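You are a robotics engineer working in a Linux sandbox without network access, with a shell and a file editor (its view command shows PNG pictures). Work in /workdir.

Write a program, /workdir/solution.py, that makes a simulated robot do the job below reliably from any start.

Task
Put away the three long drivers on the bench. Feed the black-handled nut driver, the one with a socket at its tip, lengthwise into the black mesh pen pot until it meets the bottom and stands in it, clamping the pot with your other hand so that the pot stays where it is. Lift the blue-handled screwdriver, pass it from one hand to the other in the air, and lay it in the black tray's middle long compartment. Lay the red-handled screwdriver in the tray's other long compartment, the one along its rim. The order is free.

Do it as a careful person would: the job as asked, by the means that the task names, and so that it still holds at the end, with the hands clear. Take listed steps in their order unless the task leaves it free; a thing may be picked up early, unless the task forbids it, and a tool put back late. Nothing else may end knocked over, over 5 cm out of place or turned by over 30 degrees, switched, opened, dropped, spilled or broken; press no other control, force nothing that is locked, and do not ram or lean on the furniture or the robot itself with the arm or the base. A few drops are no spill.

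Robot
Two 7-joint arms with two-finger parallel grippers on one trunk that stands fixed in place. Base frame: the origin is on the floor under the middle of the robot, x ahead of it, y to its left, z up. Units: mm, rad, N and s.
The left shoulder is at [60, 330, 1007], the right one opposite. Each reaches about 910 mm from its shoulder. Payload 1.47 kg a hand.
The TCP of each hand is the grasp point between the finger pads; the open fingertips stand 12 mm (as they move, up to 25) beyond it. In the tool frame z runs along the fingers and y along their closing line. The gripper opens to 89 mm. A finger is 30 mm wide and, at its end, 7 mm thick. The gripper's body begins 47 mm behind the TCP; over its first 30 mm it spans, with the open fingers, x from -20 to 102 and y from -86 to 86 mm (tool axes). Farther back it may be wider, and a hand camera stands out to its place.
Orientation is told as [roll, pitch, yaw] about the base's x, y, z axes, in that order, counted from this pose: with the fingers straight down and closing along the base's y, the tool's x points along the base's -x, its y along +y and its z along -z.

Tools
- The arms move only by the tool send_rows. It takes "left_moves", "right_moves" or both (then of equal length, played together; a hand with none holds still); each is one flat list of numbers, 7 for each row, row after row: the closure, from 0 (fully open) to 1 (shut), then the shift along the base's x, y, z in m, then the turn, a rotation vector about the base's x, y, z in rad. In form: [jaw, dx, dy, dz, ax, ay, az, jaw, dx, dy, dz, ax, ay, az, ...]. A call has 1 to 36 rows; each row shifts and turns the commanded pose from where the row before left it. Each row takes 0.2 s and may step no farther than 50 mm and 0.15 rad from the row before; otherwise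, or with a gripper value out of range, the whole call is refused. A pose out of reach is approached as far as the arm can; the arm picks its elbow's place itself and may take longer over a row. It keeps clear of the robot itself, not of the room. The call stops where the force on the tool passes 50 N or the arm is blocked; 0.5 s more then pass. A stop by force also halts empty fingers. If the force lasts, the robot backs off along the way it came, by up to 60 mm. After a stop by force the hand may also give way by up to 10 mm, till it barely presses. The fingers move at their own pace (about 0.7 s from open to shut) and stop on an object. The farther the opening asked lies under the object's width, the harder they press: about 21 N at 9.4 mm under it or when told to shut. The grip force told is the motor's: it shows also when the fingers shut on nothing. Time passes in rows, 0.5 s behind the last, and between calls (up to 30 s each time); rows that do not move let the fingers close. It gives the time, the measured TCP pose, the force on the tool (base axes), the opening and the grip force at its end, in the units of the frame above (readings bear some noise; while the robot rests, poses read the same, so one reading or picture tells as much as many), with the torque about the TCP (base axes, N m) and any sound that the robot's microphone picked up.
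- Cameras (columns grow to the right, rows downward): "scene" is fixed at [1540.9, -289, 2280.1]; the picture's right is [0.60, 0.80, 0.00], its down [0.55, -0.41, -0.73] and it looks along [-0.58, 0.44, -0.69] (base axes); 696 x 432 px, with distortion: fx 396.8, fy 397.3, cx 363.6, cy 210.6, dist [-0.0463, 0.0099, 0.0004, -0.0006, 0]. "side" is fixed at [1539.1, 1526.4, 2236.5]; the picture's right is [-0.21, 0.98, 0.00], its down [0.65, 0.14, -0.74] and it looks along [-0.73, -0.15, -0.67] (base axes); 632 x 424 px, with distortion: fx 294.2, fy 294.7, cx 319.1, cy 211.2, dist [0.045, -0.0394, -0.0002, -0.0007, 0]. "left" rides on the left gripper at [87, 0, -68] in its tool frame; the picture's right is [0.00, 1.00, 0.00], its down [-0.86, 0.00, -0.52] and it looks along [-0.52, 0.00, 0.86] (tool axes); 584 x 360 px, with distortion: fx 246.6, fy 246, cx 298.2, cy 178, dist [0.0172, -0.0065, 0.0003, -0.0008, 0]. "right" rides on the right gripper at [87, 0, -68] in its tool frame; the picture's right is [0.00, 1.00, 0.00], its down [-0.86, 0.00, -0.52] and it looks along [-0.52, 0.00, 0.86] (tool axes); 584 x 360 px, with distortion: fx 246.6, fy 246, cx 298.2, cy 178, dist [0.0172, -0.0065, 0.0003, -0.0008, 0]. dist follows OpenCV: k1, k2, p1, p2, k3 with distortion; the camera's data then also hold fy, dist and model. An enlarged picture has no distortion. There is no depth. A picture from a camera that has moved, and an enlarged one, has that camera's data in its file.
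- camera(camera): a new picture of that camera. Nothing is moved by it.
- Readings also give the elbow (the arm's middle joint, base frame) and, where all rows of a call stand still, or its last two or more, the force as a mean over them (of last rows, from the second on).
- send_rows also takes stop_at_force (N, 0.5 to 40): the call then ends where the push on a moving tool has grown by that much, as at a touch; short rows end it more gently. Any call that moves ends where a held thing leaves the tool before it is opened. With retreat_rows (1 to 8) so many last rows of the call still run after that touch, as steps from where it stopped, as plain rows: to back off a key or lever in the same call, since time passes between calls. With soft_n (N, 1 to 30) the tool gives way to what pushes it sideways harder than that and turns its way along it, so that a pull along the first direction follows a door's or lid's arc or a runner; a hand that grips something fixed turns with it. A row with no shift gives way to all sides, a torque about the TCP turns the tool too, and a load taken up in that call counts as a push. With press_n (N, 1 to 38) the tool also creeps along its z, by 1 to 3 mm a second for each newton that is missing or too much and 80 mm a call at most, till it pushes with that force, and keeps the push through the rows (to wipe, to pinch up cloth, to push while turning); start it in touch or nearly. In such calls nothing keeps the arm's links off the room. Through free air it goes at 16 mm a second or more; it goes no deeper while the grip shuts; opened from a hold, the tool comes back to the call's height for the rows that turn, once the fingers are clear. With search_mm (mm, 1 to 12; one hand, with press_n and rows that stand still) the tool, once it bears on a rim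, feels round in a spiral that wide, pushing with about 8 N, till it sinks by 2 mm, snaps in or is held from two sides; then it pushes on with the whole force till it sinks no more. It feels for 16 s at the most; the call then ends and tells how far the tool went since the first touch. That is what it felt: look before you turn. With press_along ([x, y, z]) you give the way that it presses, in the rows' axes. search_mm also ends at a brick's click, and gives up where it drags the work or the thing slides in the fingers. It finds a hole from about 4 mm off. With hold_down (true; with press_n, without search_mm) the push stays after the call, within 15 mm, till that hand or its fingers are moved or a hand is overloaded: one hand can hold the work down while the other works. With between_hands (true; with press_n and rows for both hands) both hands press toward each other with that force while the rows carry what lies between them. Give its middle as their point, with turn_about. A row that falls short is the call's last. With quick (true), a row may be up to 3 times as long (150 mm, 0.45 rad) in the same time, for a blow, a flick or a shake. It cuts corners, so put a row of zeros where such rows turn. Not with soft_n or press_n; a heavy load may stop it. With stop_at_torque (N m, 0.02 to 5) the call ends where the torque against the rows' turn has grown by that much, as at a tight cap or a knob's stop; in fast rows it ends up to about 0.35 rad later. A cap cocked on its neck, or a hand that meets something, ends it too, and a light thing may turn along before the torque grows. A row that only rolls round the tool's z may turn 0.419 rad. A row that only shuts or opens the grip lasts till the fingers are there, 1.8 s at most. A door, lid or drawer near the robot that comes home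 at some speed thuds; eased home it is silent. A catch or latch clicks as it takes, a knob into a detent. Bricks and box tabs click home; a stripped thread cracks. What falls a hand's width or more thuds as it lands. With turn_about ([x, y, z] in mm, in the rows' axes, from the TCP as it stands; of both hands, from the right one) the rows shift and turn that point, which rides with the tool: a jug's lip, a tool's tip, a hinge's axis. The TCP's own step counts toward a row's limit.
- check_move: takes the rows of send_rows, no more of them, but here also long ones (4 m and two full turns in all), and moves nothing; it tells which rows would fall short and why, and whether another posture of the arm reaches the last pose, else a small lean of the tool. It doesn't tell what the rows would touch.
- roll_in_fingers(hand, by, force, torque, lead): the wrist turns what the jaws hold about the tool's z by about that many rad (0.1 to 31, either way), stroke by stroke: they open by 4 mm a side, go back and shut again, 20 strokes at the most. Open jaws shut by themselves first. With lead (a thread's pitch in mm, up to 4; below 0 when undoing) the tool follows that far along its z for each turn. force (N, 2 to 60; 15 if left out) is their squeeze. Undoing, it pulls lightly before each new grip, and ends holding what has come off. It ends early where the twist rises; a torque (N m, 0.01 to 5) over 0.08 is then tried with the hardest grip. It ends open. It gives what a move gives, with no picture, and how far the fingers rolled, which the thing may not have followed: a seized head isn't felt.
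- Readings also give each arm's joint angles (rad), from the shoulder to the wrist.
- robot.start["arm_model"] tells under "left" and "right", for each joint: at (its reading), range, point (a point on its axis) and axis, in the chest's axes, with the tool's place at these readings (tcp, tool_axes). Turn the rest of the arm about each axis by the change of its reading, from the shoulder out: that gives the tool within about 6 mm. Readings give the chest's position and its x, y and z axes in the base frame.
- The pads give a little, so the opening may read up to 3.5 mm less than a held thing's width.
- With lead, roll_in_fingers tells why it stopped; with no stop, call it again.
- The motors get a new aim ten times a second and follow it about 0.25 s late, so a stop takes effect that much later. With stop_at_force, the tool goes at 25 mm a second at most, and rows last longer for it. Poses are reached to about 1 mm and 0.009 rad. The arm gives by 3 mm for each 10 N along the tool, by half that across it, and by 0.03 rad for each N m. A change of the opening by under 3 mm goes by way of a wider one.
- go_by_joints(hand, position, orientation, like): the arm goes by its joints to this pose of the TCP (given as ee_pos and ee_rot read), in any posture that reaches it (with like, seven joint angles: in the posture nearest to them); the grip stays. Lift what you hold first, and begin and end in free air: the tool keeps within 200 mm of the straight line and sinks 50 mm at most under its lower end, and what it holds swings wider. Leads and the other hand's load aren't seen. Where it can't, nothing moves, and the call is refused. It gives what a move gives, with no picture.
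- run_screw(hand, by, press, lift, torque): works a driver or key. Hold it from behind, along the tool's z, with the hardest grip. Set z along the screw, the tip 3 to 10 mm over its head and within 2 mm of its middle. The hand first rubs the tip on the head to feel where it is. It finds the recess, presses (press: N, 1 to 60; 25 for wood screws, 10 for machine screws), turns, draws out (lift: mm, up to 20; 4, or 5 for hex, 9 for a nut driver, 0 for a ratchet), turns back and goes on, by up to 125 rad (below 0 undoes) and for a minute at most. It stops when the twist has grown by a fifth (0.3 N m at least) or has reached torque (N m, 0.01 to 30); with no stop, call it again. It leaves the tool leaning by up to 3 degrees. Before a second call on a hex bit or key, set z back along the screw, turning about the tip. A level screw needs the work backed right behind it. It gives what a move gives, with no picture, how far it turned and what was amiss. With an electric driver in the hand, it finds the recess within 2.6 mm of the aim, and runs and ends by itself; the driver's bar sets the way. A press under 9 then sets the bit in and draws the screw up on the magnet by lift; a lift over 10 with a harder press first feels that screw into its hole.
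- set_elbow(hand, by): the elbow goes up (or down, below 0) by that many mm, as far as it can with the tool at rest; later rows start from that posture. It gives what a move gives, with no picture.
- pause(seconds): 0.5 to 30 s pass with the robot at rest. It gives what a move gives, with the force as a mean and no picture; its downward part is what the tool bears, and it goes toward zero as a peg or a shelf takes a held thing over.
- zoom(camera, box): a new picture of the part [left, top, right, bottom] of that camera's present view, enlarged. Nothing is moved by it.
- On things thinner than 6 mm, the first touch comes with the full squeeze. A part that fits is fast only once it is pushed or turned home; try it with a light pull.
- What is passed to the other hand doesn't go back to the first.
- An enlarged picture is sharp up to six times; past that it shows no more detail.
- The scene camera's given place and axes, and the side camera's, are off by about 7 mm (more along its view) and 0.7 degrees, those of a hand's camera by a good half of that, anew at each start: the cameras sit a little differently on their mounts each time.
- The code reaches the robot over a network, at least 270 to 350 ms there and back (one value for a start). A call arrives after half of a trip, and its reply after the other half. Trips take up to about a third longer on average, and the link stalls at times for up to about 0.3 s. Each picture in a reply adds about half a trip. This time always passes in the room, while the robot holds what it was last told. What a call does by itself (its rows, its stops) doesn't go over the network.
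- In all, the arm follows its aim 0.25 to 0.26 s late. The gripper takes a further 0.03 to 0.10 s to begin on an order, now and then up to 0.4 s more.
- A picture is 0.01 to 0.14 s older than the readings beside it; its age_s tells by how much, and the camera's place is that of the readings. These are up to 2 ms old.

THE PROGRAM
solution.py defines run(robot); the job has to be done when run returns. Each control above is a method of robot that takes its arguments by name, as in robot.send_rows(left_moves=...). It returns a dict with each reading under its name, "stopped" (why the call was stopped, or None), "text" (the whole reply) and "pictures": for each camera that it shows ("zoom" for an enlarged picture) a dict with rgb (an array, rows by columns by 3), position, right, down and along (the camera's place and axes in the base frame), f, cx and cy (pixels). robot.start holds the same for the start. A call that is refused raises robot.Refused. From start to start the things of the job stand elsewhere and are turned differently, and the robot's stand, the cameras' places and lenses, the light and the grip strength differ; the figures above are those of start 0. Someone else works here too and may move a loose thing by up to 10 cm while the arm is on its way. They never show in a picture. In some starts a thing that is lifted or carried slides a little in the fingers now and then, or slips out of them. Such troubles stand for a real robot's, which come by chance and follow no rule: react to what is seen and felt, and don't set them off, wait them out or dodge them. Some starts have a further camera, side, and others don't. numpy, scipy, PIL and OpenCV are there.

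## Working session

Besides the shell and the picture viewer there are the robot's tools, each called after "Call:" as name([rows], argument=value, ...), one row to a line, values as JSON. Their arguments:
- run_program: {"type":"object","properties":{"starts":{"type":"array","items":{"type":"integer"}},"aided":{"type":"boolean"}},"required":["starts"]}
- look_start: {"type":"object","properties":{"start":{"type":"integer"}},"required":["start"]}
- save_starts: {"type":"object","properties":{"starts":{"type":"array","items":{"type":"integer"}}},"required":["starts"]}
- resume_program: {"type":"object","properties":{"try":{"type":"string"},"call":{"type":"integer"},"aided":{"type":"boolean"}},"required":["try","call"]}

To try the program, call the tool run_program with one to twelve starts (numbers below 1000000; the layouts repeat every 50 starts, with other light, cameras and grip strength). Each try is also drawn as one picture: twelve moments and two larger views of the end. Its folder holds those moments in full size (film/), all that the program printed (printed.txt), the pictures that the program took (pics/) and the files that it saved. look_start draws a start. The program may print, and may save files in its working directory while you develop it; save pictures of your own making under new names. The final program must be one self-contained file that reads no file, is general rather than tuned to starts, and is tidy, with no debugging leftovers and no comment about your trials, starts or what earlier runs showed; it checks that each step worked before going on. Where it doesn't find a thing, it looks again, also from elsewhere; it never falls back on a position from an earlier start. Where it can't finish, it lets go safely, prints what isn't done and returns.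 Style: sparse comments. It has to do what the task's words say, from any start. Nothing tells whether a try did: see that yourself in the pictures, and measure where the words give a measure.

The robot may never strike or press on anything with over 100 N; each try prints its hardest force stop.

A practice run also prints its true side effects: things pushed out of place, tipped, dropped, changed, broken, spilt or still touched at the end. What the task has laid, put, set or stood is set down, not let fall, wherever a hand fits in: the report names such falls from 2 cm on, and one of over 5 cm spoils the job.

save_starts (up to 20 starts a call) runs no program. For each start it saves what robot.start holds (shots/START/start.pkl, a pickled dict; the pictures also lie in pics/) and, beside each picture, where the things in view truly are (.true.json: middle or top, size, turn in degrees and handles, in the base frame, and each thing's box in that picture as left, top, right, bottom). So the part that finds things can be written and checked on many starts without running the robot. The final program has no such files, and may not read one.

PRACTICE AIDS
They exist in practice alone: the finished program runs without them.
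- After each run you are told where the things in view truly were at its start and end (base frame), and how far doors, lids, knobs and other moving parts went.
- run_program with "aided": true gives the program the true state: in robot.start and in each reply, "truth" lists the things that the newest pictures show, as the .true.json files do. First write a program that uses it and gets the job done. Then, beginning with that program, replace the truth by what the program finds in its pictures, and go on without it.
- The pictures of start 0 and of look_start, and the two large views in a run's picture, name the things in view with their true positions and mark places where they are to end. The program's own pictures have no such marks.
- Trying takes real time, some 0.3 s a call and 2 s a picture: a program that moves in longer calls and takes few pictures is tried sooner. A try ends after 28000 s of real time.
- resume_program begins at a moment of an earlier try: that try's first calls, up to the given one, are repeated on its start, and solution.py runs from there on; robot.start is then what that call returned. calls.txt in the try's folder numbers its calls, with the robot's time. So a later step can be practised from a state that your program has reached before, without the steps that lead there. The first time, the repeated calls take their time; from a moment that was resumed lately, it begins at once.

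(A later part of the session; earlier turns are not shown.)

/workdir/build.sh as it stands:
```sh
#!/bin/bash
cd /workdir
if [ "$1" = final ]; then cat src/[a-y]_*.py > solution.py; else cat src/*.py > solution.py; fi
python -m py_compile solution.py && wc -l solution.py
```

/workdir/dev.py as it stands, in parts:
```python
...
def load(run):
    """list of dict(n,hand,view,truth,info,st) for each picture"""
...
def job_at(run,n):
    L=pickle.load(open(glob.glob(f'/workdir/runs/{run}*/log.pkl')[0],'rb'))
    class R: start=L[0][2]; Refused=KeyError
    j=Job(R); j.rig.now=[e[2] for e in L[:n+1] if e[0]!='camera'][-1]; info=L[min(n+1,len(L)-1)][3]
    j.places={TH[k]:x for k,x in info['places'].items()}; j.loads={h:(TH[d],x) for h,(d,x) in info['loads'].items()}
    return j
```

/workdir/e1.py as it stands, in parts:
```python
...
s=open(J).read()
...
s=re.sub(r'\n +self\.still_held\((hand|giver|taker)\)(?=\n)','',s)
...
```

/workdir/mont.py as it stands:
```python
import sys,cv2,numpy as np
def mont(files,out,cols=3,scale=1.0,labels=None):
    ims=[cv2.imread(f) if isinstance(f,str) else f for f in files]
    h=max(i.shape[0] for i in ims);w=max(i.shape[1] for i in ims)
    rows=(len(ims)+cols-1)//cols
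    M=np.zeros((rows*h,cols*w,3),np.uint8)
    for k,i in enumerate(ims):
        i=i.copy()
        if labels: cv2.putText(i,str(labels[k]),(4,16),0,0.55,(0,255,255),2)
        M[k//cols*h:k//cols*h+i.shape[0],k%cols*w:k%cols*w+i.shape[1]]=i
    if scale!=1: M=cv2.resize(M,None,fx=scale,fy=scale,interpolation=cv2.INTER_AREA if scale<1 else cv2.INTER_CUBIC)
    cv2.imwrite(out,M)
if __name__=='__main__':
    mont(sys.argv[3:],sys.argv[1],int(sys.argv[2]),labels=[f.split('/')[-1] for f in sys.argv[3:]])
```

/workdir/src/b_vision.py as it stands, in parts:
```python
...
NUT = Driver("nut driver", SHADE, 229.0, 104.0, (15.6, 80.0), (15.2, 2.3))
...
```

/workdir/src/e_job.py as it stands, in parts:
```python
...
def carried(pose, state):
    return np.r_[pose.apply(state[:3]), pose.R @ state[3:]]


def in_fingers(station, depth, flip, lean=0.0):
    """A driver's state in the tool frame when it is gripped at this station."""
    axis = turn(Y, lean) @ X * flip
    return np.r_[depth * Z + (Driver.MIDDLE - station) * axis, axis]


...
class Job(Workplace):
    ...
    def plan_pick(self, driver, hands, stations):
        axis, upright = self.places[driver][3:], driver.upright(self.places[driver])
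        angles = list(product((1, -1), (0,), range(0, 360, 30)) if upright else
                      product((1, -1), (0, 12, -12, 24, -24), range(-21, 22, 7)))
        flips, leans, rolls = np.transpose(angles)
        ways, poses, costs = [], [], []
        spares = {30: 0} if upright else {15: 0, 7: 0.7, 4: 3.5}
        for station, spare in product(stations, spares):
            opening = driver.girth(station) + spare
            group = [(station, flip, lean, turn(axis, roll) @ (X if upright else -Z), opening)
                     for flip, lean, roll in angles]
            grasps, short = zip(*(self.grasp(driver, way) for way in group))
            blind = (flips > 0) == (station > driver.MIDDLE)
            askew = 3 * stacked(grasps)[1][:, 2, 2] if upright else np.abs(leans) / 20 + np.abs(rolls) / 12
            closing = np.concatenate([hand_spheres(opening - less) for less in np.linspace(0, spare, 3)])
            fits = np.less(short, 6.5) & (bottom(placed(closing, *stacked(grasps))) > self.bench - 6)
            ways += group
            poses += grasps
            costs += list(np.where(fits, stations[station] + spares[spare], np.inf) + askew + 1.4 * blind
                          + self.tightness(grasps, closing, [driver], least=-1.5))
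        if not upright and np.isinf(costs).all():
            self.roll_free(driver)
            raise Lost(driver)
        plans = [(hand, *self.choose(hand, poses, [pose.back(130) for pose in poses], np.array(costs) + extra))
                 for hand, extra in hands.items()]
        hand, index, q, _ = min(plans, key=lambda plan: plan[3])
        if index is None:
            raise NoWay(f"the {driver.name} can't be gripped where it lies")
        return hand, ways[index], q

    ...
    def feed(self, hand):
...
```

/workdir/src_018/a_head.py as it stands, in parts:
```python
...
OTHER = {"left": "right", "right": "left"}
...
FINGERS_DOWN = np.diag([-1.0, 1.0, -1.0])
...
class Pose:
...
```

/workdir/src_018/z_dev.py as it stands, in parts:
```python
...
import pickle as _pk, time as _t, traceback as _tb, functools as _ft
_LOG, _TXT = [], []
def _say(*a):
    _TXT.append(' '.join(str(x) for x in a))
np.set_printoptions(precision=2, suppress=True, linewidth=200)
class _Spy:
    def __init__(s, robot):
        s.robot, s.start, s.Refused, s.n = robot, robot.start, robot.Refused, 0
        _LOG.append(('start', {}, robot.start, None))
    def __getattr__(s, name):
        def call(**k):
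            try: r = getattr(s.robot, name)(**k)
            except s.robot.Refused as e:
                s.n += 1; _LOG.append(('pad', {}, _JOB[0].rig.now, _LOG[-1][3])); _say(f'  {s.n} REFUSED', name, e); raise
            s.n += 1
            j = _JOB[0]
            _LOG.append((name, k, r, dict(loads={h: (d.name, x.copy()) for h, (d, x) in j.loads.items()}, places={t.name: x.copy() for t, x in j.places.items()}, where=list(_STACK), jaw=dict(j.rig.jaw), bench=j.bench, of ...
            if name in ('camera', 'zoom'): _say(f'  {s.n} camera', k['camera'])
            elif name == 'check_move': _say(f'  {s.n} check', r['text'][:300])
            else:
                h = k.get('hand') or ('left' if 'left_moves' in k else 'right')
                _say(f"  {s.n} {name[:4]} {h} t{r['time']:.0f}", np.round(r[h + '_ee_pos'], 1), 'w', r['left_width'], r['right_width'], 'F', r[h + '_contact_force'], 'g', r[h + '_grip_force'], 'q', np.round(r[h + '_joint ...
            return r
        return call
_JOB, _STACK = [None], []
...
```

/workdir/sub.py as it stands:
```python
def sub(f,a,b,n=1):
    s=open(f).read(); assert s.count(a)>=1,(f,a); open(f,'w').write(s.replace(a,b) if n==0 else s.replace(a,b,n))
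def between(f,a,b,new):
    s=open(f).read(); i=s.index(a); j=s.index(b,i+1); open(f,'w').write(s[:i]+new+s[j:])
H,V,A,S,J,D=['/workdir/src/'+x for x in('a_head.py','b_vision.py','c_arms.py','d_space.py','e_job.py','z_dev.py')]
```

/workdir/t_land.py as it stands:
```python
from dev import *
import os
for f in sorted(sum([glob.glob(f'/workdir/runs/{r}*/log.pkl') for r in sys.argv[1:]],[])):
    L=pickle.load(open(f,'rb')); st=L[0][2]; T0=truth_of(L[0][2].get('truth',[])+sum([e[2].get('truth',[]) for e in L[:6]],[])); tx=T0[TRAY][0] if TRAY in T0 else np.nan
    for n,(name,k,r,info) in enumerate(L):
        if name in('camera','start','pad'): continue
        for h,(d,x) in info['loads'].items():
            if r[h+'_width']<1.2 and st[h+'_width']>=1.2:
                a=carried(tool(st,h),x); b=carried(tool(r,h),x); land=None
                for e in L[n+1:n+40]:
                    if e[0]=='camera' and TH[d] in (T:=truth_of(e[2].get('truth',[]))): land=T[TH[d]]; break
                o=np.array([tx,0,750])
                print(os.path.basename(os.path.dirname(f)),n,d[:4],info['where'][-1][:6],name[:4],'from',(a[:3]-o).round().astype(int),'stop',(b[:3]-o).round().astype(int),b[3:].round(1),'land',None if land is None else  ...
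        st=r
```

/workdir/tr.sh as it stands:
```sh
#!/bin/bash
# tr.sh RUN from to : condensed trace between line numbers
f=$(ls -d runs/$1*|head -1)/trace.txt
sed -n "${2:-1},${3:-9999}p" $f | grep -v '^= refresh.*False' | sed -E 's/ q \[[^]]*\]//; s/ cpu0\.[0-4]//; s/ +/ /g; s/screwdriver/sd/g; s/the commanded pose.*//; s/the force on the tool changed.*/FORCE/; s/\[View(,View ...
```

```bash
cd /workdir; n=$(grep -n '^> stand' runs/021_start58/trace.txt | head -1 | cut -d: -f1); ./tr.sh 021_start58 $n 999 140 | grep -v '^ [0-9]* camera' | head -170
```

```text
> stand()
> pick(nut driver,{'left': 0, 'right': 3},{33.0: 0, 55.0: 1, 89.0: 3, 124.0: 8})
= plan_pick(nut driver,{'left': 0, 'right': 3},{33.0: 0, 55.0: 1, 89.0: 3, 124.0: 8}) -> [left,[33.00,1,0,[ 0. 0. -1.],47.57],[0.22 0.27 0.0
 92 go_b right t203 [ 380.7 -519.6 1048.2] w 59.9 88.3 F [0.3, -0.6, -0.4] g 0.1 
 93 go_b left t207 [578.8 194. 908.4] w 59.9 88.3 F [0.6, 0.7, -0.3] g 0.1 
 94 send left t208 [579. 193.9 908.9] w 47.2 88.3 F [0.2, 0.2, 0.2] g 0.1 
= follow(nut driver,) -> 1.27 [579.22 208.37 763.73 0.01 1. -0.04]
! follow(red sd,,0.66) Lost('the red sd is not where it was')
 96 send left t211 [579.1 192. 828.2] w 47.2 88.3 F [0.5, 0.7, -0.1] g 0.0 
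= follow(nut driver,) -> 0.19 [579.18 208.52 763.83 0.01 1. -0.04]
 98 send left t216 [578.7 189.8 778. ] w 47.2 88.3 F [0.9, 0.0, -0.3] g 0.1 
 99 send left t217 [578.9 189.8 778.1] w 33.2 88.3 F [1.5, -1.3, -0.2] g 28.0 
 100 send left t219 [578.8 189.5 828. ] w 33.2 88.3 F [0.0, 0.2, -0.9] g 27.7 
 101 send left t222 [578.6 190.2 908.4] w 33.2 88.3 F [-0.7, -0.1, -1.9] g 27.7 
= check_load(left,) -> 2.80 [19.76 -0. 11.7 1. 0. -0. ]
 103 go_b left t224 [559.8 400.5 918.9] w 33.2 88.3 F [-0.5, -0.4, -2.0] g 27.5 
> clamp(right)
 104 send right t226 [ 380.1 -520.2 1048.6] w 33.2 88.3 F [0.0, 0.0, 0.0] g 0.1 
 105 go_b right t230 [530.5 -52.1 913.2] w 33.2 88.3 F [-0.1, 0.2, -0.7] g 0.1 
= follow(pen pot,) -> 1.64 [562.46 64.82 750.75]
 107 send right t232 [544.7 -1. 851.3] w 33.2 88.3 F [-0.9, 0.2, 0.0] g 0.0 
= follow(pen pot,) -> 1.10 [562.16 64.04 751.47]
 109 send right t237 [560.5 58.3 834.8] w 33.2 88.3 F [-0.9, 0.4, -0.1] g 0.0 
 110 send right t239 [560.6 58. 834.8] w 33.2 79.6 F [0.5, -0.1, -0.2] g 27.8 
> feed(left)
 111 go_b left t240 [ 501.6 280.9 1006.1] w 33.2 79.6 F [1.4, -0.1, -1.1] g 27.9 
 112 go_b left t242 [ 533.9 223.1 1077.6] w 33.2 79.6 F [-0.2, 0.0, -1.7] g 28.2 
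= check_load(left,) -> 6.62 [19.85 -0. 11.53 1. -0. -0.04]
 114 send left t246 [ 558.6 90.4 1077.8] w 0.2 79.6 F [0.5, -0.1, 0.0] g 22.0 stopped in row 13 (left hand): the held thing left the tool; 
! feed(left) Slipped('the nut driver has slipped out of the left hand')
! stand() Slipped('the nut driver has slipped out of the left hand')
> withdraw()
 115 send right t248 [560.6 58.1 834.8] w 0.2 88.8 F [-0.3, 0.2, -0.2] g 0.1 
 116 send right t251 [535.4 -35.1 860.5] w 0.2 88.8 F [0.3, -0.3, -1.0] g 0.1 
> search(nut driver)
 117 go_b right t254 [ 379.9 -520.4 1048.9] w 0.2 88.8 F [-0.4, -0.1, -0.9] g 0.0 
 118 send left t256 [ 558.7 90.6 1077.8] w 88.8 88.8 F [1.0, -0.1, 0.0] g 0.0 
 119 go_b left t260 [ 495.5 89.7 1088.8] w 88.8 88.8 F [-1.0, -0.1, 0.0] g 0.0 
= identify(nut driver,) -> False None cpu2.0
 121 send left t264 [ 495.4 89.8 1088.4] w 88.8 88.8 F [0.3, 0.8, -0.5] g 0.1 
 122 go_b left t266 [ 554.9 179.6 1088.7] w 88.8 88.8 F [-0.4, -0.1, -0.6] g 0.1 
= identify(nut driver,) -> False None cpu15.8
 124 send left t284 [ 555.7 180.4 1088.6] w 88.8 88.8 F [-0.8, -0.4, -0.5] g 0.0 
 125 go_b left t287 [ 387.8 0.5 1088.2] w 88.8 88.8 F [-0.5, -0.3, -0.5] g 0.1 
= follow(blue sd,,0.66) -> 4.61 [ 444. -265.9 767.62 1. 0.02 -0.05]
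= identify(nut driver,) -> False None cpu14.3
 127 send left t304 [ 387.1 -0.3 1088.5] w 88.8 88.8 F [0.6, 0.1, 0.8] g 0.0 
 128 go_b left t307 [ 427.7 229.6 1088.6] w 88.8 88.8 F [-0.1, -0.4, 0.5] g 0.0 
= identify(nut driver,) -> True [554.72 127.95 927.65 0.01 0. -1. ] cpu13.3
= in_place(nut driver) -> False 
> stand()
> pick(nut driver,{'left': 0, 'right': 3},{33.0: 0, 55.0: 1, 89.0: 3, 124.0: 8})
= plan_pick(nut driver,{'left': 0, 'right': 3},{33.0: 0, 55.0: 1, 89.0: 3, 124.0: 8}) -> [left,[33.00,1,0,[ 0. -1. -0.01],62.57],[-0.47 0.59
 130 go_b left t323 [555. 270.9 946.9] w 88.8 88.8 F [-0.8, -0.1, -0.1] g 0.1 
 131 send left t326 [554.9 271. 947.2] w 62.8 88.8 F [0.4, 0.0, 0.3] g 0.1 
= follow(nut driver,) -> 4.98 [555.11 123.83 926.65 -0. 0.05 -1. ]
 133 send left t329 [555.5 186.3 949.2] w 62.8 88.8 F [0.0, -0.2, 0.7] g 0.1 
= follow(nut driver,) -> 2.80 [554.87 126.32 926.34 -0. 0.03 -1. ]
 135 send left t333 [553.4 139.8 944.8] w 62.8 88.8 F [0.1, 0.4, 0.1] g 0.0 
 136 send left t335 [553.5 139.9 944.9] w 32.8 88.8 F [0.1, -0.4, 0.0] g 27.7 
 137 send left t337 [553.5 139.6 995.4] w 32.8 88.8 F [1.1, 0.1, -0.1] g 28.1 
 138 send left t340 [ 553.5 139.3 1074.9] w 32.3 88.8 F [0.1, 0.7, -1.1] g 28.4 
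= check_load(left,) -> 2.19 [19.33 -0. 13.33 1. 0. -0.01]
 140 go_b left t342 [ 526. 242.3 1005.7] w 32.0 88.8 F [0.3, -1.5, -2.3] g 28.5 
 141 go_b left t344 [559.8 400. 918.2] w 32.0 88.8 F [-0.4, -0.1, -1.9] g 27.8 
> clamp(right)
 142 send right t346 [ 380.5 -520. 1048.8] w 32.0 88.8 F [0.2, -0.2, 0.3] g 0.0 
 143 go_b right t349 [531.3 -52.9 915.2] w 32.0 88.8 F [0.5, -0.3, -0.6] g 0.1 
= follow(pen pot,) -> 1.20 [562.31 65.01 750.77]
 145 send right t352 [545.1 -0.1 852.1] w 32.0 88.8 F [0.2, 0.8, 0.7] g 0.1 
= follow(pen pot,) -> 1.11 [562.24 64.24 751.56]
 147 send right t356 [560.2 60.3 835. ] w 32.0 88.8 F [-0.3, 0.1, -0.4] g 0.0 
 148 send right t358 [560.4 60. 835.1] w 32.0 79.6 F [-0.8, 0.4, 1.7] g 28.6 
> feed(left)
 149 go_b left t360 [ 501.5 281.7 1004.6] w 32.0 79.6 F [0.0, 1.3, -1.3] g 28.3 
 150 go_b left t362 [ 534. 225.7 1076.9] w 31.8 79.6 F [1.1, -0.2, -0.2] g 0.0 
= check_load(left,) -> 0.00 [19.33 -0. 13.33 1. 0. -0.01]
 152 send left t363 [ 533.8 225.5 1076.6] w 0.0 79.6 F [0.4, 1.1, 0.0] g 22.9 stopped in row 1 (left hand): the held thing left the tool; 
! feed(left) Slipped('the nut driver has slipped out of the left hand')
! stand() Slipped('the nut driver has slipped out of the left hand')
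> withdraw()
 153 send right t366 [560.3 60. 835.1] w 0.0 88.8 F [-0.3, 0.3, -0.5] g 0.1 
 154 send right t368 [535.4 -34. 860.5] w 0.0 88.8 F [-0.6, 0.0, 0.9] g 0.0 
> search(nut driver)
 155 go_b right t372 [ 379.8 -520.4 1048.6] w 0.0 88.8 F [-0.3, 1.1, -0.1] g 0.1 
 156 send left t374 [ 533.8 225.5 1076.7] w 88.6 88.8 F [-0.3, 0.0, 0.1] g 0.1 
 157 go_b left t377 [ 471. 225.8 1088.5] w 88.6 88.8 F [-0.3, 0.6, -0.4] g 0.0 
= identify(nut driver,) -> True [384.07 312.49 763.64 0.66 -0.75 -0.04] cpu1.5
= in_place(nut driver) -> False 
> stand()
> pick(nut driver,{'left': 0, 'right': 3},{33.0: 0, 55.0: 1, 89.0: 3, 124.0: 8})
= plan_pick(nut driver,{'left': 0, 'right': 3},{33.0: 0, 55.0: 1, 89.0: 3, 124.0: 8}) -> [left,[33.00,1,24,[ 0. 0. -1.],47.57],[ 0.23 0.03 0
 159 go_b left t382 [414.1 277.6 896.2] w 88.6 88.8 F [-0.3, 0.3, -0.9] g 0.1 
 160 send left t384 [414.1 277.7 896.5] w 48.1 88.8 F [-0.4, 0.0, -0.2] g 0.1 
= follow(nut driver,) -> 0.76 [384.45 313.15 763.62 0.66 -0.75 -0.04]
 162 send left t386 [392.1 304.8 823.6] w 48.1 88.8 F [-1.3, 0.1, -1.0] g 0.1 
= follow(nut driver,) -> 0.23 [384.59 313.05 763.73 0.66 -0.75 -0.04]
 164 send left t391 [376.9 321.3 780.4] w 48.1 88.8 F [0.6, 0.1, -0.5] g 0.0 
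 165 send left t393 [377. 321.2 780.4] w 33.7 88.8 F [-0.1, 0.6, 2.0] g 27.9 
 166 send left t395 [376.7 321.3 830.9] w 33.7 88.8 F [0.2, -1.2, -1.4] g 28.0 
 167 send left t399 [491.5 313. 830.8] w 33.7 88.8 F [-0.8, -0.5, -1.5] g 27.9 
 168 send left t401 [490.6 313. 910.5] w 33.7 88.8 F [-0.1, 0.2, -1.4] g 28.4 
= check_load(left,) -> 4.32 [17.68 -0. 8.5 0.91 -0. -0.42]
> clamp(right)
 170 send right t403 [ 380.1 -520.1 1048.5] w 33.7 88.8 F [0.5, 0.0, -0.1] g 0.0 
 171 go_b right t407 [531.1 -52.4 915.8] w 33.7 88.8 F [0.4, -0.2, 0.6] g 0.0 
= follow(pen pot,) -> 1.65 [561.58 65.37 750.55]
 173 send right t410 [543.5 0.2 850.1] w 33.7 88.8 F [-0.4, 0.3, -0.6] g 0.1 
= follow(pen pot,) -> 1.20 [561.43 64.68 751.53]
 175 send right t414 [560.6 60.1 834.9] w 33.7 88.8 F [0.0, -0.5, 0.1] g 0.1 
 176 send right t416 [560.8 60. 835.3] w 33.7 79.6 F [0.2, 0.3, 1.1] g 27.7 
> feed(left)
! feed(left) Failed("the nut driver can't be brought over the pen pot")
! stand() Failed("the nut driver can't be brought over the pen pot")
> withdraw()
 177 send right t418 [560.8 59.8 834.9] w 33.7 89.1 F [-0.2, 0.2, -0.5] g 0.0 
 178 send right t420 [536.4 -32.5 860.8] w 33.7 89.1 F [-0.1, -0.1, -0.2] g 0.1 
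> search(pen pot)
 179 go_b left t422 [559.5 400.2 918.1] w 33.7 89.1 F [0.1, -0.1, -2.2] g 28.0 
 180 send right t424 [536.4 -32.4 860.7] w 33.7 89.1 F [-0.2, 0.1, -0.4] g 0.0 
 181 go_b right t425 [536.3 -32.6 931.1] w 33.7 89.1 F [0.5, -0.2, -0.4] g 0.0 
 182 go_b right t430 [ 498.7 64.6 1088.7] w 33.7 89.1 F [0.4, 0.5, 0.2] g 0.0 
= identify(pen pot,) -> True [562.71 65.45 749.03]
= in_place(nut driver) -> False 
> stand()
> clamp(right)
 184 send right t432 [ 498.5 64.6 1088.6] w 33.7 89.1 F [-0.2, 0.5, -0.4] g 0.1 
 185 go_b right t437 [531.7 -51.7 913.4] w 33.7 89.1 F [-0.3, 0.1, -0.6] g 0.0 
= follow(pen pot,) -> 1.83 [562.29 65.19 750.79]
 187 send right t440 [544.1 0.3 850.6] w 33.7 89.1 F [0.1, -0.2, -0.1] g 0.0 
= follow(pen pot,) -> 0.75 [562.16 64.75 751.38]
 189 send right t444 [560.9 59.6 835.1] w 33.7 89.1 F [0.1, 0.1, 0.3] g 0.1 
 190 send right t446 [561.4 59.6 835. ] w 33.7 79.5 F [-0.2, -0.3, -0.8] g 27.8 
> feed(left)
! feed(left) Failed("the nut driver can't be brought over the pen pot")
! stand() Failed("the nut driver can't be brought over the pen pot")
> withdraw()
 191 send right t448 [561.4 59.6 835. ] w 33.7 88.8 F [0.2, 0.2, -0.2] g 0.0 
 192 send right t451 [536.2 -32.8 860.5] w 33.7 88.8 F [0.0, -0.9, -0.2] g 0.1 
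> search(pen pot)
 193 send right t452 [536.3 -33. 860.7] w 33.7 88.8 F [0.0, -0.5, 0.3] g 0.1 
 194 go_b right t454 [535.9 -32.5 930.5] w 33.7 88.8 F [-0.1, -0.6, -0.8] g 0.1 
 195 go_b right t458 [ 499.3 64.5 1089. ] w 33.7 88.8 F [0.6, 0.9, 0.7] g 0.0 
= identify(pen pot,) -> True [563.03 66.73 748.46]
> put_back(left)
 197 go_b right t462 [ 379.4 -519.7 1048.6] w 33.7 88.8 F [-0.1, 0.7, 0.1] g 0.1 
 198 go_b left t464 [578.9 196.2 890. ] w 33.7 88.8 F [0.6, -0.6, -1.4] g 27.7 
 199 send left t471 [578.8 197.4 780.4] w 33.7 88.8 F [0.8, -0.5, -0.2] g 27.9 stopped in row 28 (left hand): FORCE
 200 send left t473 [578.8 197.5 780.4] w 47.7 88.8 F [-0.9, 0.7, -0.3] g 0.0 
 201 send left t476 [578.7 197. 910.4] w 47.7 88.8 F [-0.4, 0.4, 0.3] g 0.1 
= in_place(nut driver) -> False 
> stand()
> pick(nut driver,{'left': 0, 'right': 3},{33.0: 0, 55.0: 1, 89.0: 3, 124.0: 8})
= plan_pick(nut driver,{'left': 0, 'right': 3},{33.0: 0, 55.0: 1, 89.0: 3, 124.0: 8}) -> [left,[33.00,1,0,[ 0. 0. -1.],47.57],[0.22 0.27 0.0
 202 go_b left t478 [578.6 196.6 908.5] w 47.7 88.8 F [0.9, 0.3, 0.2] g 0.1 
 203 send left t480 [579.1 196.2 908.7] w 47.7 88.8 F [-0.3, -0.2, -0.2] g 0.0 
= follow(nut driver,) -> 1.27 [578.41 208.92 763.74 0.01 1. -0.04]
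 205 send left t483 [577.6 192.6 827.7] w 47.7 88.8 F [-0.2, -0.8, 0.0] g 0.1 
= follow(nut driver,) -> 0.45 [578.04 209.15 763.78 0.01 1. -0.04]
 207 send left t487 [577.6 190.2 778. ] w 47.7 88.8 F [0.1, 0.1, 0.5] g 0.1 
 208 send left t489 [577.8 190.3 778.1] w 33.4 88.8 F [-0.5, 0.0, -0.5] g 27.4 
 209 send left t491 [578.2 189.7 828.6] w 33.4 88.8 F [0.5, -0.5, -0.2] g 27.9 
 210 send left t493 [577.8 189.9 907.7] w 33.4 88.8 F [0.8, 0.8, -2.0] g 27.9 
= check_load(left,) -> 3.25 [20.3 -0. 11.66 1. 0. -0.01]
 212 go_b left t495 [560.2 399.9 918.4] w 33.4 88.8 F [-0.8, 0.0, -0.6] g 27.7 
> clamp(right)
 213 send right t497 [ 379.9 -520.3 1048.1] w 33.4 88.8 F [0.0, 0.3, 0.4] g 0.1 
 214 go_b right t500 [531.6 -49.4 912.3] w 33.4 88.8 F [1.2, -0.3, 0.6] g 0.0 
= follow(pen pot,) -> 2.62 [562.53 65.32 750.61]
 216 send right t503 [545.7 0.1 851.3] w 33.4 88.8 F [-0.2, -0.3, -0.3] g 0.1 
```

```bash
cd /workdir; sed -i "s/o=np.array(\[tx,0,750\])/o=np.array([tx,0,750])/" t_land.py; python t_land.py 019 020 021 | sed 's/array//g; s/  */ /g'
```

```text
019_start25 59 blue lay send from [ -53 -318 150] stop [ -53 -317 80] [ 1. -0. -0.1] land (([ -85, -320, 11]), ([ 1., -0.]))
019_start25 77 blue lay go_b from [ -9 -323 153] stop [ -53 -317 150] [ 1. 0. -0.1] land (([ -48, -321, 12]), ([1. , 0.1]))
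019_start28 78 nut pick send from [ 81 159 14] stop [ 80 158 64] [ 0. 1. -0.] land (([ 84, 156, 15]), ([0., 1.]))
019_start29 133 blue pick send from [ 1 237 62] stop [ -1 237 141] [-1. 0. -0.] land (([-13, 211, 8]), ([-1. , 0.3]))
019_start29 146 blue pick send from [-12 212 13] stop [-11 212 64] [-0.9 0.3 -0. ] land (([-52, 133, 8]), ([-0.7, 0.7]))
019_start34 13 red pick send from [-99 136 14] stop [-100 134 64] [ 0.3 -1. -0.1] land (([-100, 137, 15]), ([ 0.3, -1. ]))
019_start34 51 blue pick send from [ -9 184 14] stop [ -9 184 62] [ 0. -1. -0.] land (([-62, 176, 8]), ([ 0.3, -0.9]))
020_start44 14 red pick send from [-83 8 65] stop [-83 7 64] [-0.2 -1. -0.1] land (([ 7, -33, 15]), ([-0.6, -0.8]))
020_start44 26 red pick send from [ 8 -33 14] stop [ 8 -33 64] [-0.6 -0.8 -0.1] land (([ 9, -33, 15]), ([-0.6, -0.8]))
020_start44 38 red pick send from [ 10 -33 14] stop [ 11 -34 64] [-0.6 -0.8 -0.1] land (([ 14, -38, 15]), ([-0.7, -0.7]))
021_start58 49 blue hand_o go_b from [-45 431 127] stop [-42 286 143] [ 1. -0.2 0.2] land (([-76, 365, 7]), ([ 0.2, -1. ]))
021_start58 114 nut feed send from [ 36 212 308] stop [ 61 78 308] [ 0. 0. -1.] land (([ 55, 67, 115]), ([0., 1.]))
021_start58 152 nut feed send from [ 36 212 308] stop [ 36 212 307] [ 0. -0. -1.] land (([-115, 313, 9]), ([ 0.7, -0.8]))
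021_start83 13 red pick send from [-82 227 14] stop [-81 226 64] [ 0.2 -1. -0.1] land (([-78, 227, 15]), ([ 0.2, -1. ]))
021_start83 34 red pick send from [-97 177 64] stop [-42 188 64] [-0.6 -0.8 -0. ] land (([-59, 186, 15]), ([-0.3, -0.9]))
```

```bash
cd /workdir; cat > t_feed.py <<'EOF'
from dev import *
import os
class Stop(Exception): pass
res={}
for run in ['021_start58','021_start48','021_start79','020_start45','020_start40','020_start43','020_start39','021_start51']:
    L=pickle.load(open(f'/workdir/runs/{run}/log.pkl','rb')); n=[i for i,e in enumerate(L) if e[3] and e[3]['where'][-1:]==['feed']][0]
    j=job_at(run,n-1)
    for station,flip in ((33,1),(55,1),(55,-1),(33,-1),(89,-1),(89,1),(124,-1)):
        for lean in (-24,-12,0,12,24):
            j.loads={'left':(NUT,in_fingers(station,12,flip,lean*flip))}
            def stop(*a): raise Stop
            j.travel=stop
            try: j.feed('left')
            except Stop: ok=1
            except Failed: ok=0
            res.setdefault((station,flip),{}).setdefault(lean,[]).append(ok)
for k,v in res.items(): print(k,{l:sum(x) for l,x in v.items()})
EOF
python t_feed.py
```

```text
(33, 1) {-24: 8, -12: 8, 0: 8, 12: 8, 24: 0}
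(55, 1) {-24: 8, -12: 8, 0: 8, 12: 8, 24: 0}
(55, -1) {-24: 8, -12: 8, 0: 8, 12: 8, 24: 8}
(33, -1) {-24: 8, -12: 8, 0: 8, 12: 8, 24: 8}
(89, -1) {-24: 8, -12: 8, 0: 8, 12: 8, 24: 8}
(89, 1) {-24: 8, -12: 8, 0: 8, 12: 8, 24: 0}
(124, -1) {-24: 0, -12: 0, 0: 0, 12: 0, 24: 0}
```

```bash
cd /workdir; cat > e12.py <<'EOF'
from sub import *
sub(J,'''        flips, leans, rolls = np.transpose(angles)
''','''        if driver is NUT:
            # Leaning that far, the hand's camera would later be in the way of the pot.
            angles = [(flip, lean, roll) for flip, lean, roll in angles if flip < 0 or lean < 20]
        flips, leans, rolls = np.transpose(angles)
''')
sub(D,'''            s.n += 1
            j = _JOB[0]
''','''            s.n += 1
            j = _JOB[0]
            if _DROPS and name in ('send_rows', 'go_by_joints') and j.loads and len(s.dropped) < _DROPS and _STACK[-1] in _CHANCE:
                (h, (d, x)), = j.loads.items()
                low = carried(Pose(r[h + '_ee_pos'], Rotation.from_euler('xyz', r[h + '_ee_rot']).as_matrix() @ FINGERS_DOWN), x)
                if r[h + '_grip_force'] > 5 and low[2] > 800 and r[OTHER[h] + '_width'] > 40 and s.rng.random() < _CHANCE[_STACK[-1]]:
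                    s.robot.send_rows(**{h + '_moves': [0.4, 0, 0, 0, 0, 0, 0] * 3})
                    r = s.robot.send_rows(**{h + '_moves': [1, 0, 0, 0, 0, 0, 0] * 5})
                    s.dropped.append(d); print('FORCED', _STACK[-1], np.round(low[:3]))
''')
sub(D,'''        _LOG.append(('start', {}, robot.start, None))
''','''        _LOG.append(('start', {}, robot.start, None))
        s.dropped, s.rng = [], np.random.default_rng(int(robot.start['pictures']['left']['rgb'].sum()) + 1)
''')
sub(D,"_LOG, _TXT = [], []\n","_LOG, _TXT = [], []\n_DROPS, _CHANCE = 3, dict(lay=0.3, hand_over=0.08, feed=0.12)\n")
EOF
python e12.py; ./build.sh
```

```text
1674 solution.py
```

Call:
run_program(starts=[101,104,107,110,113,116,119,122,125,128], aided=true)

```text
start 101: the program ran to its end; ended at 670 s after 274 calls; force stops 0; side effects: none; picture: runs/022_start101/film.png
truly, at the start (base frame, mm): pen pot middle [443.0, -91.0, 799.0], turned -69.0 degrees; nut driver middle [530.0, 220.0, 765.0], turned 90.0 degrees; instrument stand middle [24.0, 2170.0, 1025.0], turned 0.0 degrees; flat screwdriver middle [391.0, 326.0, 765.0], turned -38.0 degrees; tool tray top [450.0, -316.0, 754.0], turned 0.0 degrees; cross screwdriver middle [336.0, -55.0, 765.0], turned 93.0 degrees; tool tray top [450.0, -243.0, 754.0], turned 0.0 degrees; tool tray middle [450.0, -320.0, 767.0], turned 0.0 degrees
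truly, at the end (base frame, mm): pen pot middle [443.0, -90.0, 799.0], turned -69.0 degrees; nut driver middle [451.0, -51.0, 868.0], turned -106.0 degrees; instrument stand middle [24.0, 2170.0, 1025.0], turned 0.0 degrees; flat screwdriver middle [452.0, -319.0, 761.0], turned 179.0 degrees; tool tray top [449.0, -319.0, 754.0], turned 0.0 degrees; cross screwdriver middle [450.0, -247.0, 766.0], turned -179.0 degrees; tool tray top [449.0, -246.0, 754.0], turned 0.0 degrees; tool tray middle [449.0, -322.0, 767.0], turned 0.0 degrees; aa battery middle [611.0, 384.0, 757.0], turned 40.0 degrees; sponge middle [660.0, -530.0, 766.0]; spare rectifier board middle [650.0, -428.0, 770.0], turned 12.0 degrees; worn eraser middle [649.0, -350.0, 755.0], turned 40.0 degrees; pliers middle [710.0, 447.0, 758.0], turned -8.0 degrees; aa battery middle [671.0, 356.0, 757.0], turned -20.0 degrees; wide capacitor middle [630.0, -290.0, 763.0], turned -10.0 degrees
truly, parts that move: green multimeter dial turns from -90 (shut) to 90 (open) degrees: -90 at the start, -90 to -90 on the way, -90 at the end
FORCED lay [ 423. -125.  946.]
Setback: the red screwdriver has slipped out of the right hand.
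FORCED lay [ 417. -158.  951.]
Setback: the red screwdriver has slipped out of the right hand.
Setback: the blue screwdriver has slipped out of the left hand.
FORCED lay [ 506. -320.  817.]
Setback: the blue screwdriver has slipped out of the right hand.
Setback: the nut driver has slipped out of the left hand.
Setback: the nut driver has slipped out of the left hand.
Setback: the nut driver is not where it was.
Setback: the nut driver is not where it was.

start 104: the program ran to its end; ended at 340 s after 163 calls; force stops 0; side effects: flat driver was dropped, not set down; flat screwdriver was let fall 13 cm into its place; picture: runs/022_start104/film.png
truly, at the start (base frame, mm): pen pot middle [521.0, -28.0, 799.0], turned 71.0 degrees; nut driver middle [580.0, 220.0, 765.0], turned 90.0 degrees; instrument stand middle [74.0, 2170.0, 1025.0], turned 0.0 degrees; flat screwdriver middle [445.0, 360.0, 765.0], turned -155.0 degrees; tool tray top [500.0, -316.0, 754.0], turned 0.0 degrees; cross screwdriver middle [398.0, 99.0, 765.0], turned 81.0 degrees; tool tray top [500.0, -243.0, 754.0], turned 0.0 degrees; tool tray middle [500.0, -320.0, 767.0], turned 0.0 degrees; block battery middle [660.0, 75.0, 774.0], turned 30.0 degrees
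truly, at the end (base frame, mm): pen pot middle [520.0, -28.0, 799.0], turned 72.0 degrees; nut driver middle [521.0, 11.0, 868.0], turned -92.0 degrees; instrument stand middle [74.0, 2170.0, 1025.0], turned 0.0 degrees; flat screwdriver middle [501.0, -315.0, 761.0], turned -1.0 degrees; tool tray top [500.0, -316.0, 754.0], turned 0.0 degrees; cross screwdriver middle [498.0, -243.0, 769.0], turned -180.0 degrees; tool tray top [500.0, -243.0, 754.0], turned 0.0 degrees; tool tray middle [500.0, -320.0, 767.0], turned 0.0 degrees; aa battery middle [661.0, 384.0, 757.0], turned 40.0 degrees; spare rectifier board middle [700.0, -428.0, 770.0], turned 12.0 degrees; sponge middle [710.0, -530.0, 766.0]
truly, parts that move: green multimeter dial turns from -90 (shut) to 90 (open) degrees: -90 at the start, -90 to -90 on the way, -90 at the end
Setback: the blue screwdriver is not where it was.
FORCED hand_over [480. 180. 969.]
FORCED lay [ 447. -315.  899.]
Setback: the blue screwdriver has slipped out of the right hand.
FORCED lay [ 446. -315.  814.]
Setback: the blue screwdriver has slipped out of the right hand.

start 107: the program ran to its end; ended at 447 s after 181 calls; force stops 0; side effects: none; picture: runs/022_start107/film.png
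truly, at the start (base frame, mm): pen pot middle [506.0, -73.0, 799.0], turned -155.0 degrees; nut driver middle [567.0, 297.0, 765.0], turned 103.0 degrees; instrument stand middle [74.0, 2170.0, 1025.0], turned 0.0 degrees; flat screwdriver middle [485.0, 110.0, 765.0], turned -89.0 degrees; tool tray top [500.0, -316.0, 754.0], turned 0.0 degrees; cross screwdriver middle [389.0, 71.0, 765.0], turned 82.0 degrees; tool tray top [500.0, -243.0, 754.0], turned 0.0 degrees; tool tray middle [500.0, -320.0, 767.0], turned 0.0 degrees; bolt middle [650.0, -240.0, 759.0], turned 96.0 degrees; block battery middle [660.0, 75.0, 774.0], turned 30.0 degrees; wide capacitor middle [680.0, -290.0, 763.0], turned -10.0 degrees; bolt middle [665.0, -165.0, 759.0], turned 25.0 degrees
truly, at the end (base frame, mm): pen pot middle [506.0, -73.0, 799.0], turned -155.0 degrees; nut driver middle [505.0, -34.0, 868.0], turned -90.0 degrees; instrument stand middle [74.0, 2170.0, 1025.0], turned 0.0 degrees; flat screwdriver middle [503.0, -315.0, 762.0], turned 1.0 degrees; tool tray top [500.0, -316.0, 754.0], turned 0.0 degrees; cross screwdriver middle [498.0, -243.0, 769.0], turned -180.0 degrees; tool tray top [500.0, -243.0, 754.0], turned 0.0 degrees; tool tray middle [500.0, -320.0, 767.0], turned 0.0 degrees; aa battery middle [661.0, 384.0, 757.0], turned 40.0 degrees; spare rectifier board middle [700.0, -428.0, 770.0], turned 12.0 degrees; sponge middle [710.0, -530.0, 766.0]
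truly, parts that move: green multimeter dial turns from -90 (shut) to 90 (open) degrees: -90 at the start, -90 to -90 on the way, -90 at the end
FORCED lay [ 446. -315.  815.]
Setback: the blue screwdriver has slipped out of the right hand.
FORCED feed [ 506.  -62. 1045.]
Setback: the nut driver has slipped out of the left hand.

start 110: the program ran to its end; ended at 398 s after 187 calls; force stops 0; side effects: flat driver was dropped, not set down; screwdriver was dropped, not set down; flat screwdriver was let fall 13 cm into its place; cross screwdriver was let fall 10 cm into its place; picture: runs/022_start110/film.png
truly, at the start (base frame, mm): pen pot middle [528.0, 16.0, 799.0], turned -104.0 degrees; nut driver middle [578.0, 289.0, 765.0], turned -78.0 degrees; instrument stand middle [74.0, 2170.0, 1025.0], turned 0.0 degrees; flat screwdriver middle [416.0, 327.0, 765.0], turned -65.0 degrees; tool tray top [500.0, -316.0, 754.0], turned 0.0 degrees; cross screwdriver middle [431.0, 61.0, 765.0], turned -99.0 degrees; tool tray top [500.0, -243.0, 754.0], turned 0.0 degrees
truly, at the end (base frame, mm): pen pot middle [527.0, 17.0, 799.0], turned -104.0 degrees; nut driver middle [527.0, 55.0, 867.0], turned -87.0 degrees; instrument stand middle [74.0, 2170.0, 1025.0], turned 0.0 degrees; flat screwdriver middle [505.0, -314.0, 762.0], turned 1.0 degrees; tool tray top [500.0, -316.0, 754.0], turned 0.0 degrees; cross screwdriver middle [496.0, -241.0, 769.0], turned 179.0 degrees; tool tray top [500.0, -243.0, 754.0], turned 0.0 degrees; tool tray middle [500.0, -320.0, 767.0], turned 0.0 degrees; aa battery middle [661.0, 384.0, 757.0], turned 40.0 degrees; spare rectifier board middle [700.0, -428.0, 770.0], turned 12.0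 degrees; sponge middle [710.0, -530.0, 766.0]
truly, parts that move: green multimeter dial turns from -90 (shut) to 90 (open) degrees: -90 at the start, -90 to -90 on the way, -90 at the end
FORCED lay [ 550. -242.  819.]
Setback: the red screwdriver has slipped out of the right hand.
FORCED lay [ 549. -242.  899.]
Setback: the red screwdriver has slipped out of the right hand.
Setback: the blue screwdriver has slipped out of the right hand.
FORCED lay [ 448. -316.  899.]
Setback: the blue screwdriver has slipped out of the right hand.

start 113: the program ran to its end; ended at 588 s after 276 calls; force stops 0; side effects: flat driver on the floor; screwdriver was dropped, not set down; flat driver was dropped, not set down; nut driver was dropped, not set down; cross screwdriver was let fall 12 cm into its place; picture: runs/022_start113/film.png
truly, at the start (base frame, mm): pen pot middle [548.0, -130.0, 799.0], turned 70.0 degrees; nut driver middle [594.0, 118.0, 765.0], turned 89.0 degrees; instrument stand middle [74.0, 2120.0, 1025.0], turned 0.0 degrees; flat screwdriver middle [443.0, 226.0, 765.0], turned 17.0 degrees; tool tray top [500.0, -366.0, 754.0], turned 0.0 degrees; cross screwdriver middle [387.0, -88.0, 765.0], turned -90.0 degrees; tool tray top [500.0, -293.0, 754.0], turned 0.0 degrees; tool tray middle [500.0, -370.0, 767.0], turned 0.0 degrees; block battery middle [660.0, 25.0, 774.0], turned 30.0 degrees; red test prod middle [692.0, 79.0, 756.0], turned 9.0 degrees
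truly, at the end (base frame, mm): pen pot middle [548.0, -128.0, 799.0], turned 70.0 degrees; nut driver middle [538.0, -93.0, 869.0], turned -102.0 degrees; instrument stand middle [74.0, 2120.0, 1025.0], turned 0.0 degrees; flat screwdriver middle [-51.0, 296.0, 7.0], turned 146.0 degrees; tool tray top [500.0, -366.0, 754.0], turned 0.0 degrees; cross screwdriver middle [499.0, -295.0, 769.0], turned -180.0 degrees; tool tray top [500.0, -293.0, 754.0], turned 0.0 degrees; tool tray middle [500.0, -370.0, 767.0], turned 0.0 degrees; spare rectifier board middle [700.0, -478.0, 770.0], turned 12.0 degrees; sponge middle [710.0, -580.0, 766.0]; aa battery middle [661.0, 334.0, 757.0], turned 40.0 degrees; worn eraser middle [699.0, -400.0, 755.0], turned 40.0 degrees
truly, parts that move: green multimeter dial turns from -90 (shut) to 90 (open) degrees: -90 at the start, -90 to -90 on the way, -90 at the end
FORCED lay [ 449. -292.  898.]
Setback: the red screwdriver has slipped out of the right hand.
Setback: the red screwdriver is not where it was.
FORCED hand_over [500. 165. 914.]
Setback: the blue screwdriver has slipped out of the left hand.
Setback: the blue screwdriver was not found.
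Setback: the blue screwdriver was not found.
FORCED feed [ 489.   10. 1005.]
Setback: the nut driver has slipped out of the left hand.
Setback: the blue screwdriver was not found.
Setback: the blue screwdriver was not found.
Not done: the blue screwdriver has not been set down in its place.

start 116: the program ran to its end; ended at 522 s after 254 calls; force stops 0; side effects: flat driver on the floor; cross screwdriver was let fall 5 cm into its place; picture: runs/022_start116/film.png
truly, at the start (base frame, mm): pen pot middle [543.0, -23.0, 799.0], turned -84.0 degrees; nut driver middle [580.0, 270.0, 765.0], turned 90.0 degrees; instrument stand middle [74.0, 2220.0, 1025.0], turned 0.0 degrees; flat screwdriver middle [493.0, 499.0, 765.0], turned 26.0 degrees; tool tray top [500.0, -266.0, 754.0], turned 0.0 degrees; cross screwdriver middle [407.0, 61.0, 765.0], turned 79.0 degrees; tool tray top [500.0, -193.0, 754.0], turned 0.0 degrees; block battery middle [660.0, 125.0, 774.0], turned 30.0 degrees; tool tray middle [500.0, -270.0, 767.0], turned 0.0 degrees
truly, at the end (base frame, mm): pen pot middle [542.0, -22.0, 799.0], turned -83.0 degrees; nut driver middle [538.0, 17.0, 868.0], turned -92.0 degrees; instrument stand middle [74.0, 2220.0, 1025.0], turned 0.0 degrees; flat screwdriver middle [-476.0, 366.0, 7.0], turned -134.0 degrees; tool tray top [500.0, -266.0, 754.0], turned 0.0 degrees; cross screwdriver middle [501.0, -190.0, 769.0], turned -179.0 degrees; tool tray top [500.0, -193.0, 754.0], turned 0.0 degrees; tool tray middle [500.0, -270.0, 767.0], turned 0.0 degrees; aa battery middle [661.0, 434.0, 757.0], turned 40.0 degrees; sponge middle [710.0, -480.0, 766.0]; spare rectifier board middle [700.0, -378.0,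 770.0], turned 12.0 degrees
truly, parts that move: green multimeter dial turns from -90 (shut) to 90 (open) degrees: -90 at the start, -90 to -90 on the way, -90 at the end
FORCED lay [ 553. -191.  817.]
Setback: the red screwdriver has slipped out of the right hand.
FORCED lay [ 549. -192.  812.]
Setback: the red screwdriver has slipped out of the right hand.
FORCED hand_over [476. 180. 969.]
Setback: the blue screwdriver has slipped out of the right hand.
Setback: the blue screwdriver was not found.
Setback: the blue screwdriver was not found.
Setback: the blue screwdriver was not found.
Setback: the blue screwdriver was not found.
Not done: the blue screwdriver has not been set down in its place.

start 119: the program ran to its end; ended at 246 s after 116 calls; force stops 0; side effects: none; picture: runs/022_start119/film.png
truly, at the start (base frame, mm): pen pot middle [596.0, -5.0, 799.0], turned -143.0 degrees; nut driver middle [594.0, 215.0, 765.0], turned 66.0 degrees; instrument stand middle [124.0, 2170.0, 1025.0], turned 0.0 degrees; flat screwdriver middle [544.0, 394.0, 765.0], turned -5.0 degrees; tool tray top [550.0, -316.0, 754.0], turned 0.0 degrees; cross screwdriver middle [457.0, 134.0, 765.0], turned -78.0 degrees; tool tray top [550.0, -243.0, 754.0], turned 0.0 degrees
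truly, at the end (base frame, mm): pen pot middle [595.0, -4.0, 799.0], turned -142.0 degrees; nut driver middle [590.0, 36.0, 867.0], turned -90.0 degrees; instrument stand middle [124.0, 2170.0, 1025.0], turned 0.0 degrees; flat screwdriver middle [553.0, -310.0, 767.0], turned 3.0 degrees; tool tray top [550.0, -316.0, 754.0], turned 0.0 degrees; cross screwdriver middle [550.0, -243.0, 769.0], turned -180.0 degrees; tool tray top [550.0, -243.0, 754.0], turned 0.0 degrees; tool tray middle [550.0, -320.0, 767.0], turned 0.0 degrees
truly, parts that move: green multimeter dial turns from -90 (shut) to 90 (open) degrees: -90 at the start, -90 to -90 on the way, -90 at the end

start 122: the program ran to its end; ended at 438 s after 208 calls; force stops 0; side effects: screwdriver was dropped, not set down; cross screwdriver was let fall 10 cm into its place; picture: runs/022_start122/film.png
truly, at the start (base frame, mm): pen pot middle [454.0, -116.0, 799.0], turned -105.0 degrees; nut driver middle [580.0, 220.0, 765.0], turned 90.0 degrees; instrument stand middle [74.0, 2170.0, 1025.0], turned 0.0 degrees; flat screwdriver middle [511.0, 202.0, 765.0], turned 99.0 degrees; tool tray top [500.0, -316.0, 754.0], turned 0.0 degrees; cross screwdriver middle [405.0, 182.0, 765.0], turned -110.0 degrees; tool tray top [500.0, -243.0, 754.0], turned 0.0 degrees; block battery middle [660.0, 75.0, 774.0], turned 30.0 degrees; tool tray middle [500.0, -320.0, 767.0], turned 0.0 degrees
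truly, at the end (base frame, mm): pen pot middle [455.0, -116.0, 799.0], turned -105.0 degrees; nut driver middle [467.0, -78.0, 867.0], turned -125.0 degrees; instrument stand middle [74.0, 2170.0, 1025.0], turned 0.0 degrees; flat screwdriver middle [500.0, -316.0, 761.0], turned -1.0 degrees; tool tray top [500.0, -316.0, 754.0], turned 0.0 degrees; cross screwdriver middle [498.0, -242.0, 769.0], turned 180.0 degrees; tool tray top [500.0, -243.0, 754.0], turned 0.0 degrees; tool tray middle [500.0, -320.0, 767.0], turned 0.0 degrees; aa battery middle [661.0, 384.0, 757.0], turned 40.0 degrees; spare rectifier board middle [700.0, -428.0, 770.0], turned 12.0 degrees; sponge middle [710.0, -530.0, 766.0]
truly, parts that move: green multimeter dial turns from -90 (shut) to 90 (open) degrees: -90 at the start, -90 to -90 on the way, -90 at the end
FORCED lay [ 550. -242.  818.]
Setback: the red screwdriver has slipped out of the right hand.
Setback: the red screwdriver has slipped out of the right hand.
FORCED lay [ 549. -242.  898.]
Setback: the red screwdriver has slipped out of the right hand.
FORCED lay [ 549. -242.  818.]
Setback: the red screwdriver has slipped out of the right hand.
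Setback: the red screwdriver has slipped out of the right hand.

start 125: the program ran to its end; ended at 395 s after 185 calls; force stops 0; side effects: screwdriver was dropped, not set down; cross screwdriver was let fall 13 cm into its place; picture: runs/022_start125/film.png
truly, at the start (base frame, mm): pen pot middle [500.0, -27.0, 799.0], turned -98.0 degrees; nut driver middle [571.0, 269.0, 765.0], turned -78.0 degrees; instrument stand middle [74.0, 2170.0, 1025.0], turned 0.0 degrees; flat screwdriver middle [473.0, 284.0, 765.0], turned 95.0 degrees; tool tray top [500.0, -316.0, 754.0], turned 0.0 degrees; cross screwdriver middle [396.0, 75.0, 765.0], turned 97.0 degrees; tool tray top [500.0, -243.0, 754.0], turned 0.0 degrees; tool tray middle [500.0, -320.0, 767.0], turned 0.0 degrees; bolt middle [650.0, -240.0, 759.0], turned 96.0 degrees; bolt middle [665.0, -165.0, 759.0], turned 25.0 degrees; tall capacitor middle [658.0, -110.0, 765.0], turned -90.0 degrees; wide capacitor middle [680.0, -290.0, 763.0], turned -10.0 degrees; block battery middle [660.0, 75.0, 774.0], turned 30.0 degrees; 10 ohm cement resistor middle [670.0, -40.0, 755.0], turned 65.0 degrees; worn eraser middle [699.0, -350.0, 755.0], turned 40.0 degrees
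truly, at the end (base frame, mm): pen pot middle [502.0, -25.0, 799.0], turned -97.0 degrees; nut driver middle [502.0, 14.0, 867.0], turned -89.0 degrees; instrument stand middle [74.0, 2170.0, 1025.0], turned 0.0 degrees; flat screwdriver middle [499.0, -317.0, 761.0], turned 0.0 degrees; tool tray top [500.0, -316.0, 754.0], turned 0.0 degrees; cross screwdriver middle [501.0, -242.0, 769.0], turned 179.0 degrees; tool tray top [500.0, -243.0, 754.0], turned 0.0 degrees; tool tray middle [500.0, -320.0, 767.0], turned 0.0 degrees; aa battery middle [661.0, 384.0, 757.0], turned 40.0 degrees; spare rectifier board middle [700.0, -428.0, 770.0], turned 12.0 degrees; sponge middle [710.0, -530.0, 766.0]
truly, parts that move: green multimeter dial turns from -90 (shut) to 90 (open) degrees: -90 at the start, -90 to -90 on the way, -90 at the end; top bench drawer slides from 0 (shut) to 360 (open) mm: 0 at the start, 0 to 0 on the way, 0 at the end
FORCED lay [504. -90. 946.]
Setback: the red screwdriver has slipped out of the right hand.
FORCED lay [ 452. -243.  812.]
Setback: the red screwdriver has slipped out of the right hand.
FORCED lay [ 550. -242.  898.]
Setback: the red screwdriver has slipped out of the right hand.
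Setback: the nut driver has slipped out of the left hand.

start 128: the program ran to its end; ended at 853 s after 436 calls; force stops 0; side effects: screwdriver was dropped, not set down; cross screwdriver was let fall 12 cm into its place; picture: runs/022_start128/film.png
truly, at the start (base frame, mm): pen pot middle [522.0, -66.0, 799.0], turned -177.0 degrees; nut driver middle [630.0, 220.0, 765.0], turned 90.0 degrees; instrument stand middle [124.0, 2170.0, 1025.0], turned 0.0 degrees; flat screwdriver middle [553.0, 265.0, 765.0], turned 93.0 degrees; tool tray top [550.0, -316.0, 754.0], turned 0.0 degrees; cross screwdriver middle [576.0, 54.0, 765.0], turned 174.0 degrees; tool tray top [550.0, -243.0, 754.0], turned 0.0 degrees; tool tray middle [550.0, -320.0, 767.0], turned 0.0 degrees
truly, at the end (base frame, mm): pen pot middle [521.0, -69.0, 799.0], turned -177.0 degrees; nut driver middle [520.0, -29.0, 868.0], turned -81.0 degrees; instrument stand middle [124.0, 2170.0, 1025.0], turned 0.0 degrees; flat screwdriver middle [548.0, -308.0, 762.0], turned 6.0 degrees; tool tray top [550.0, -316.0, 754.0], turned 0.0 degrees; cross screwdriver middle [554.0, -237.0, 766.0], turned 177.0 degrees; tool tray top [550.0, -243.0, 754.0], turned 0.0 degrees; tool tray middle [550.0, -320.0, 767.0], turned 0.0 degrees
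truly, parts that move: green multimeter dial turns from -90 (shut) to 90 (open) degrees: -90 at the start, -90 to -90 on the way, -90 at the end
FORCED lay [ 606. -240.  898.]
Setback: the red screwdriver has slipped out of the right hand.
FORCED lay [ 599. -242.  813.]
Setback: the red screwdriver has slipped out of the right hand.
Setback: the red screwdriver does not lie still.
Setback: the red screwdriver does not lie still.
Setback: the red screwdriver does not lie still.
Setback: the red screwdriver does not lie still.
Setback: the red screwdriver does not lie still.
Setback: the blue screwdriver has slipped out of the left hand.
FORCED hand_over [620. 110. 920.]
Setback: the nut driver has slipped out of the left hand.
Setback: the red screwdriver does not lie still.
Setback: the red screwdriver does not lie still.
Setback: the red screwdriver does not lie still.
Setback: the red screwdriver does not lie still.
Setback: the red screwdriver is not where it was.
```

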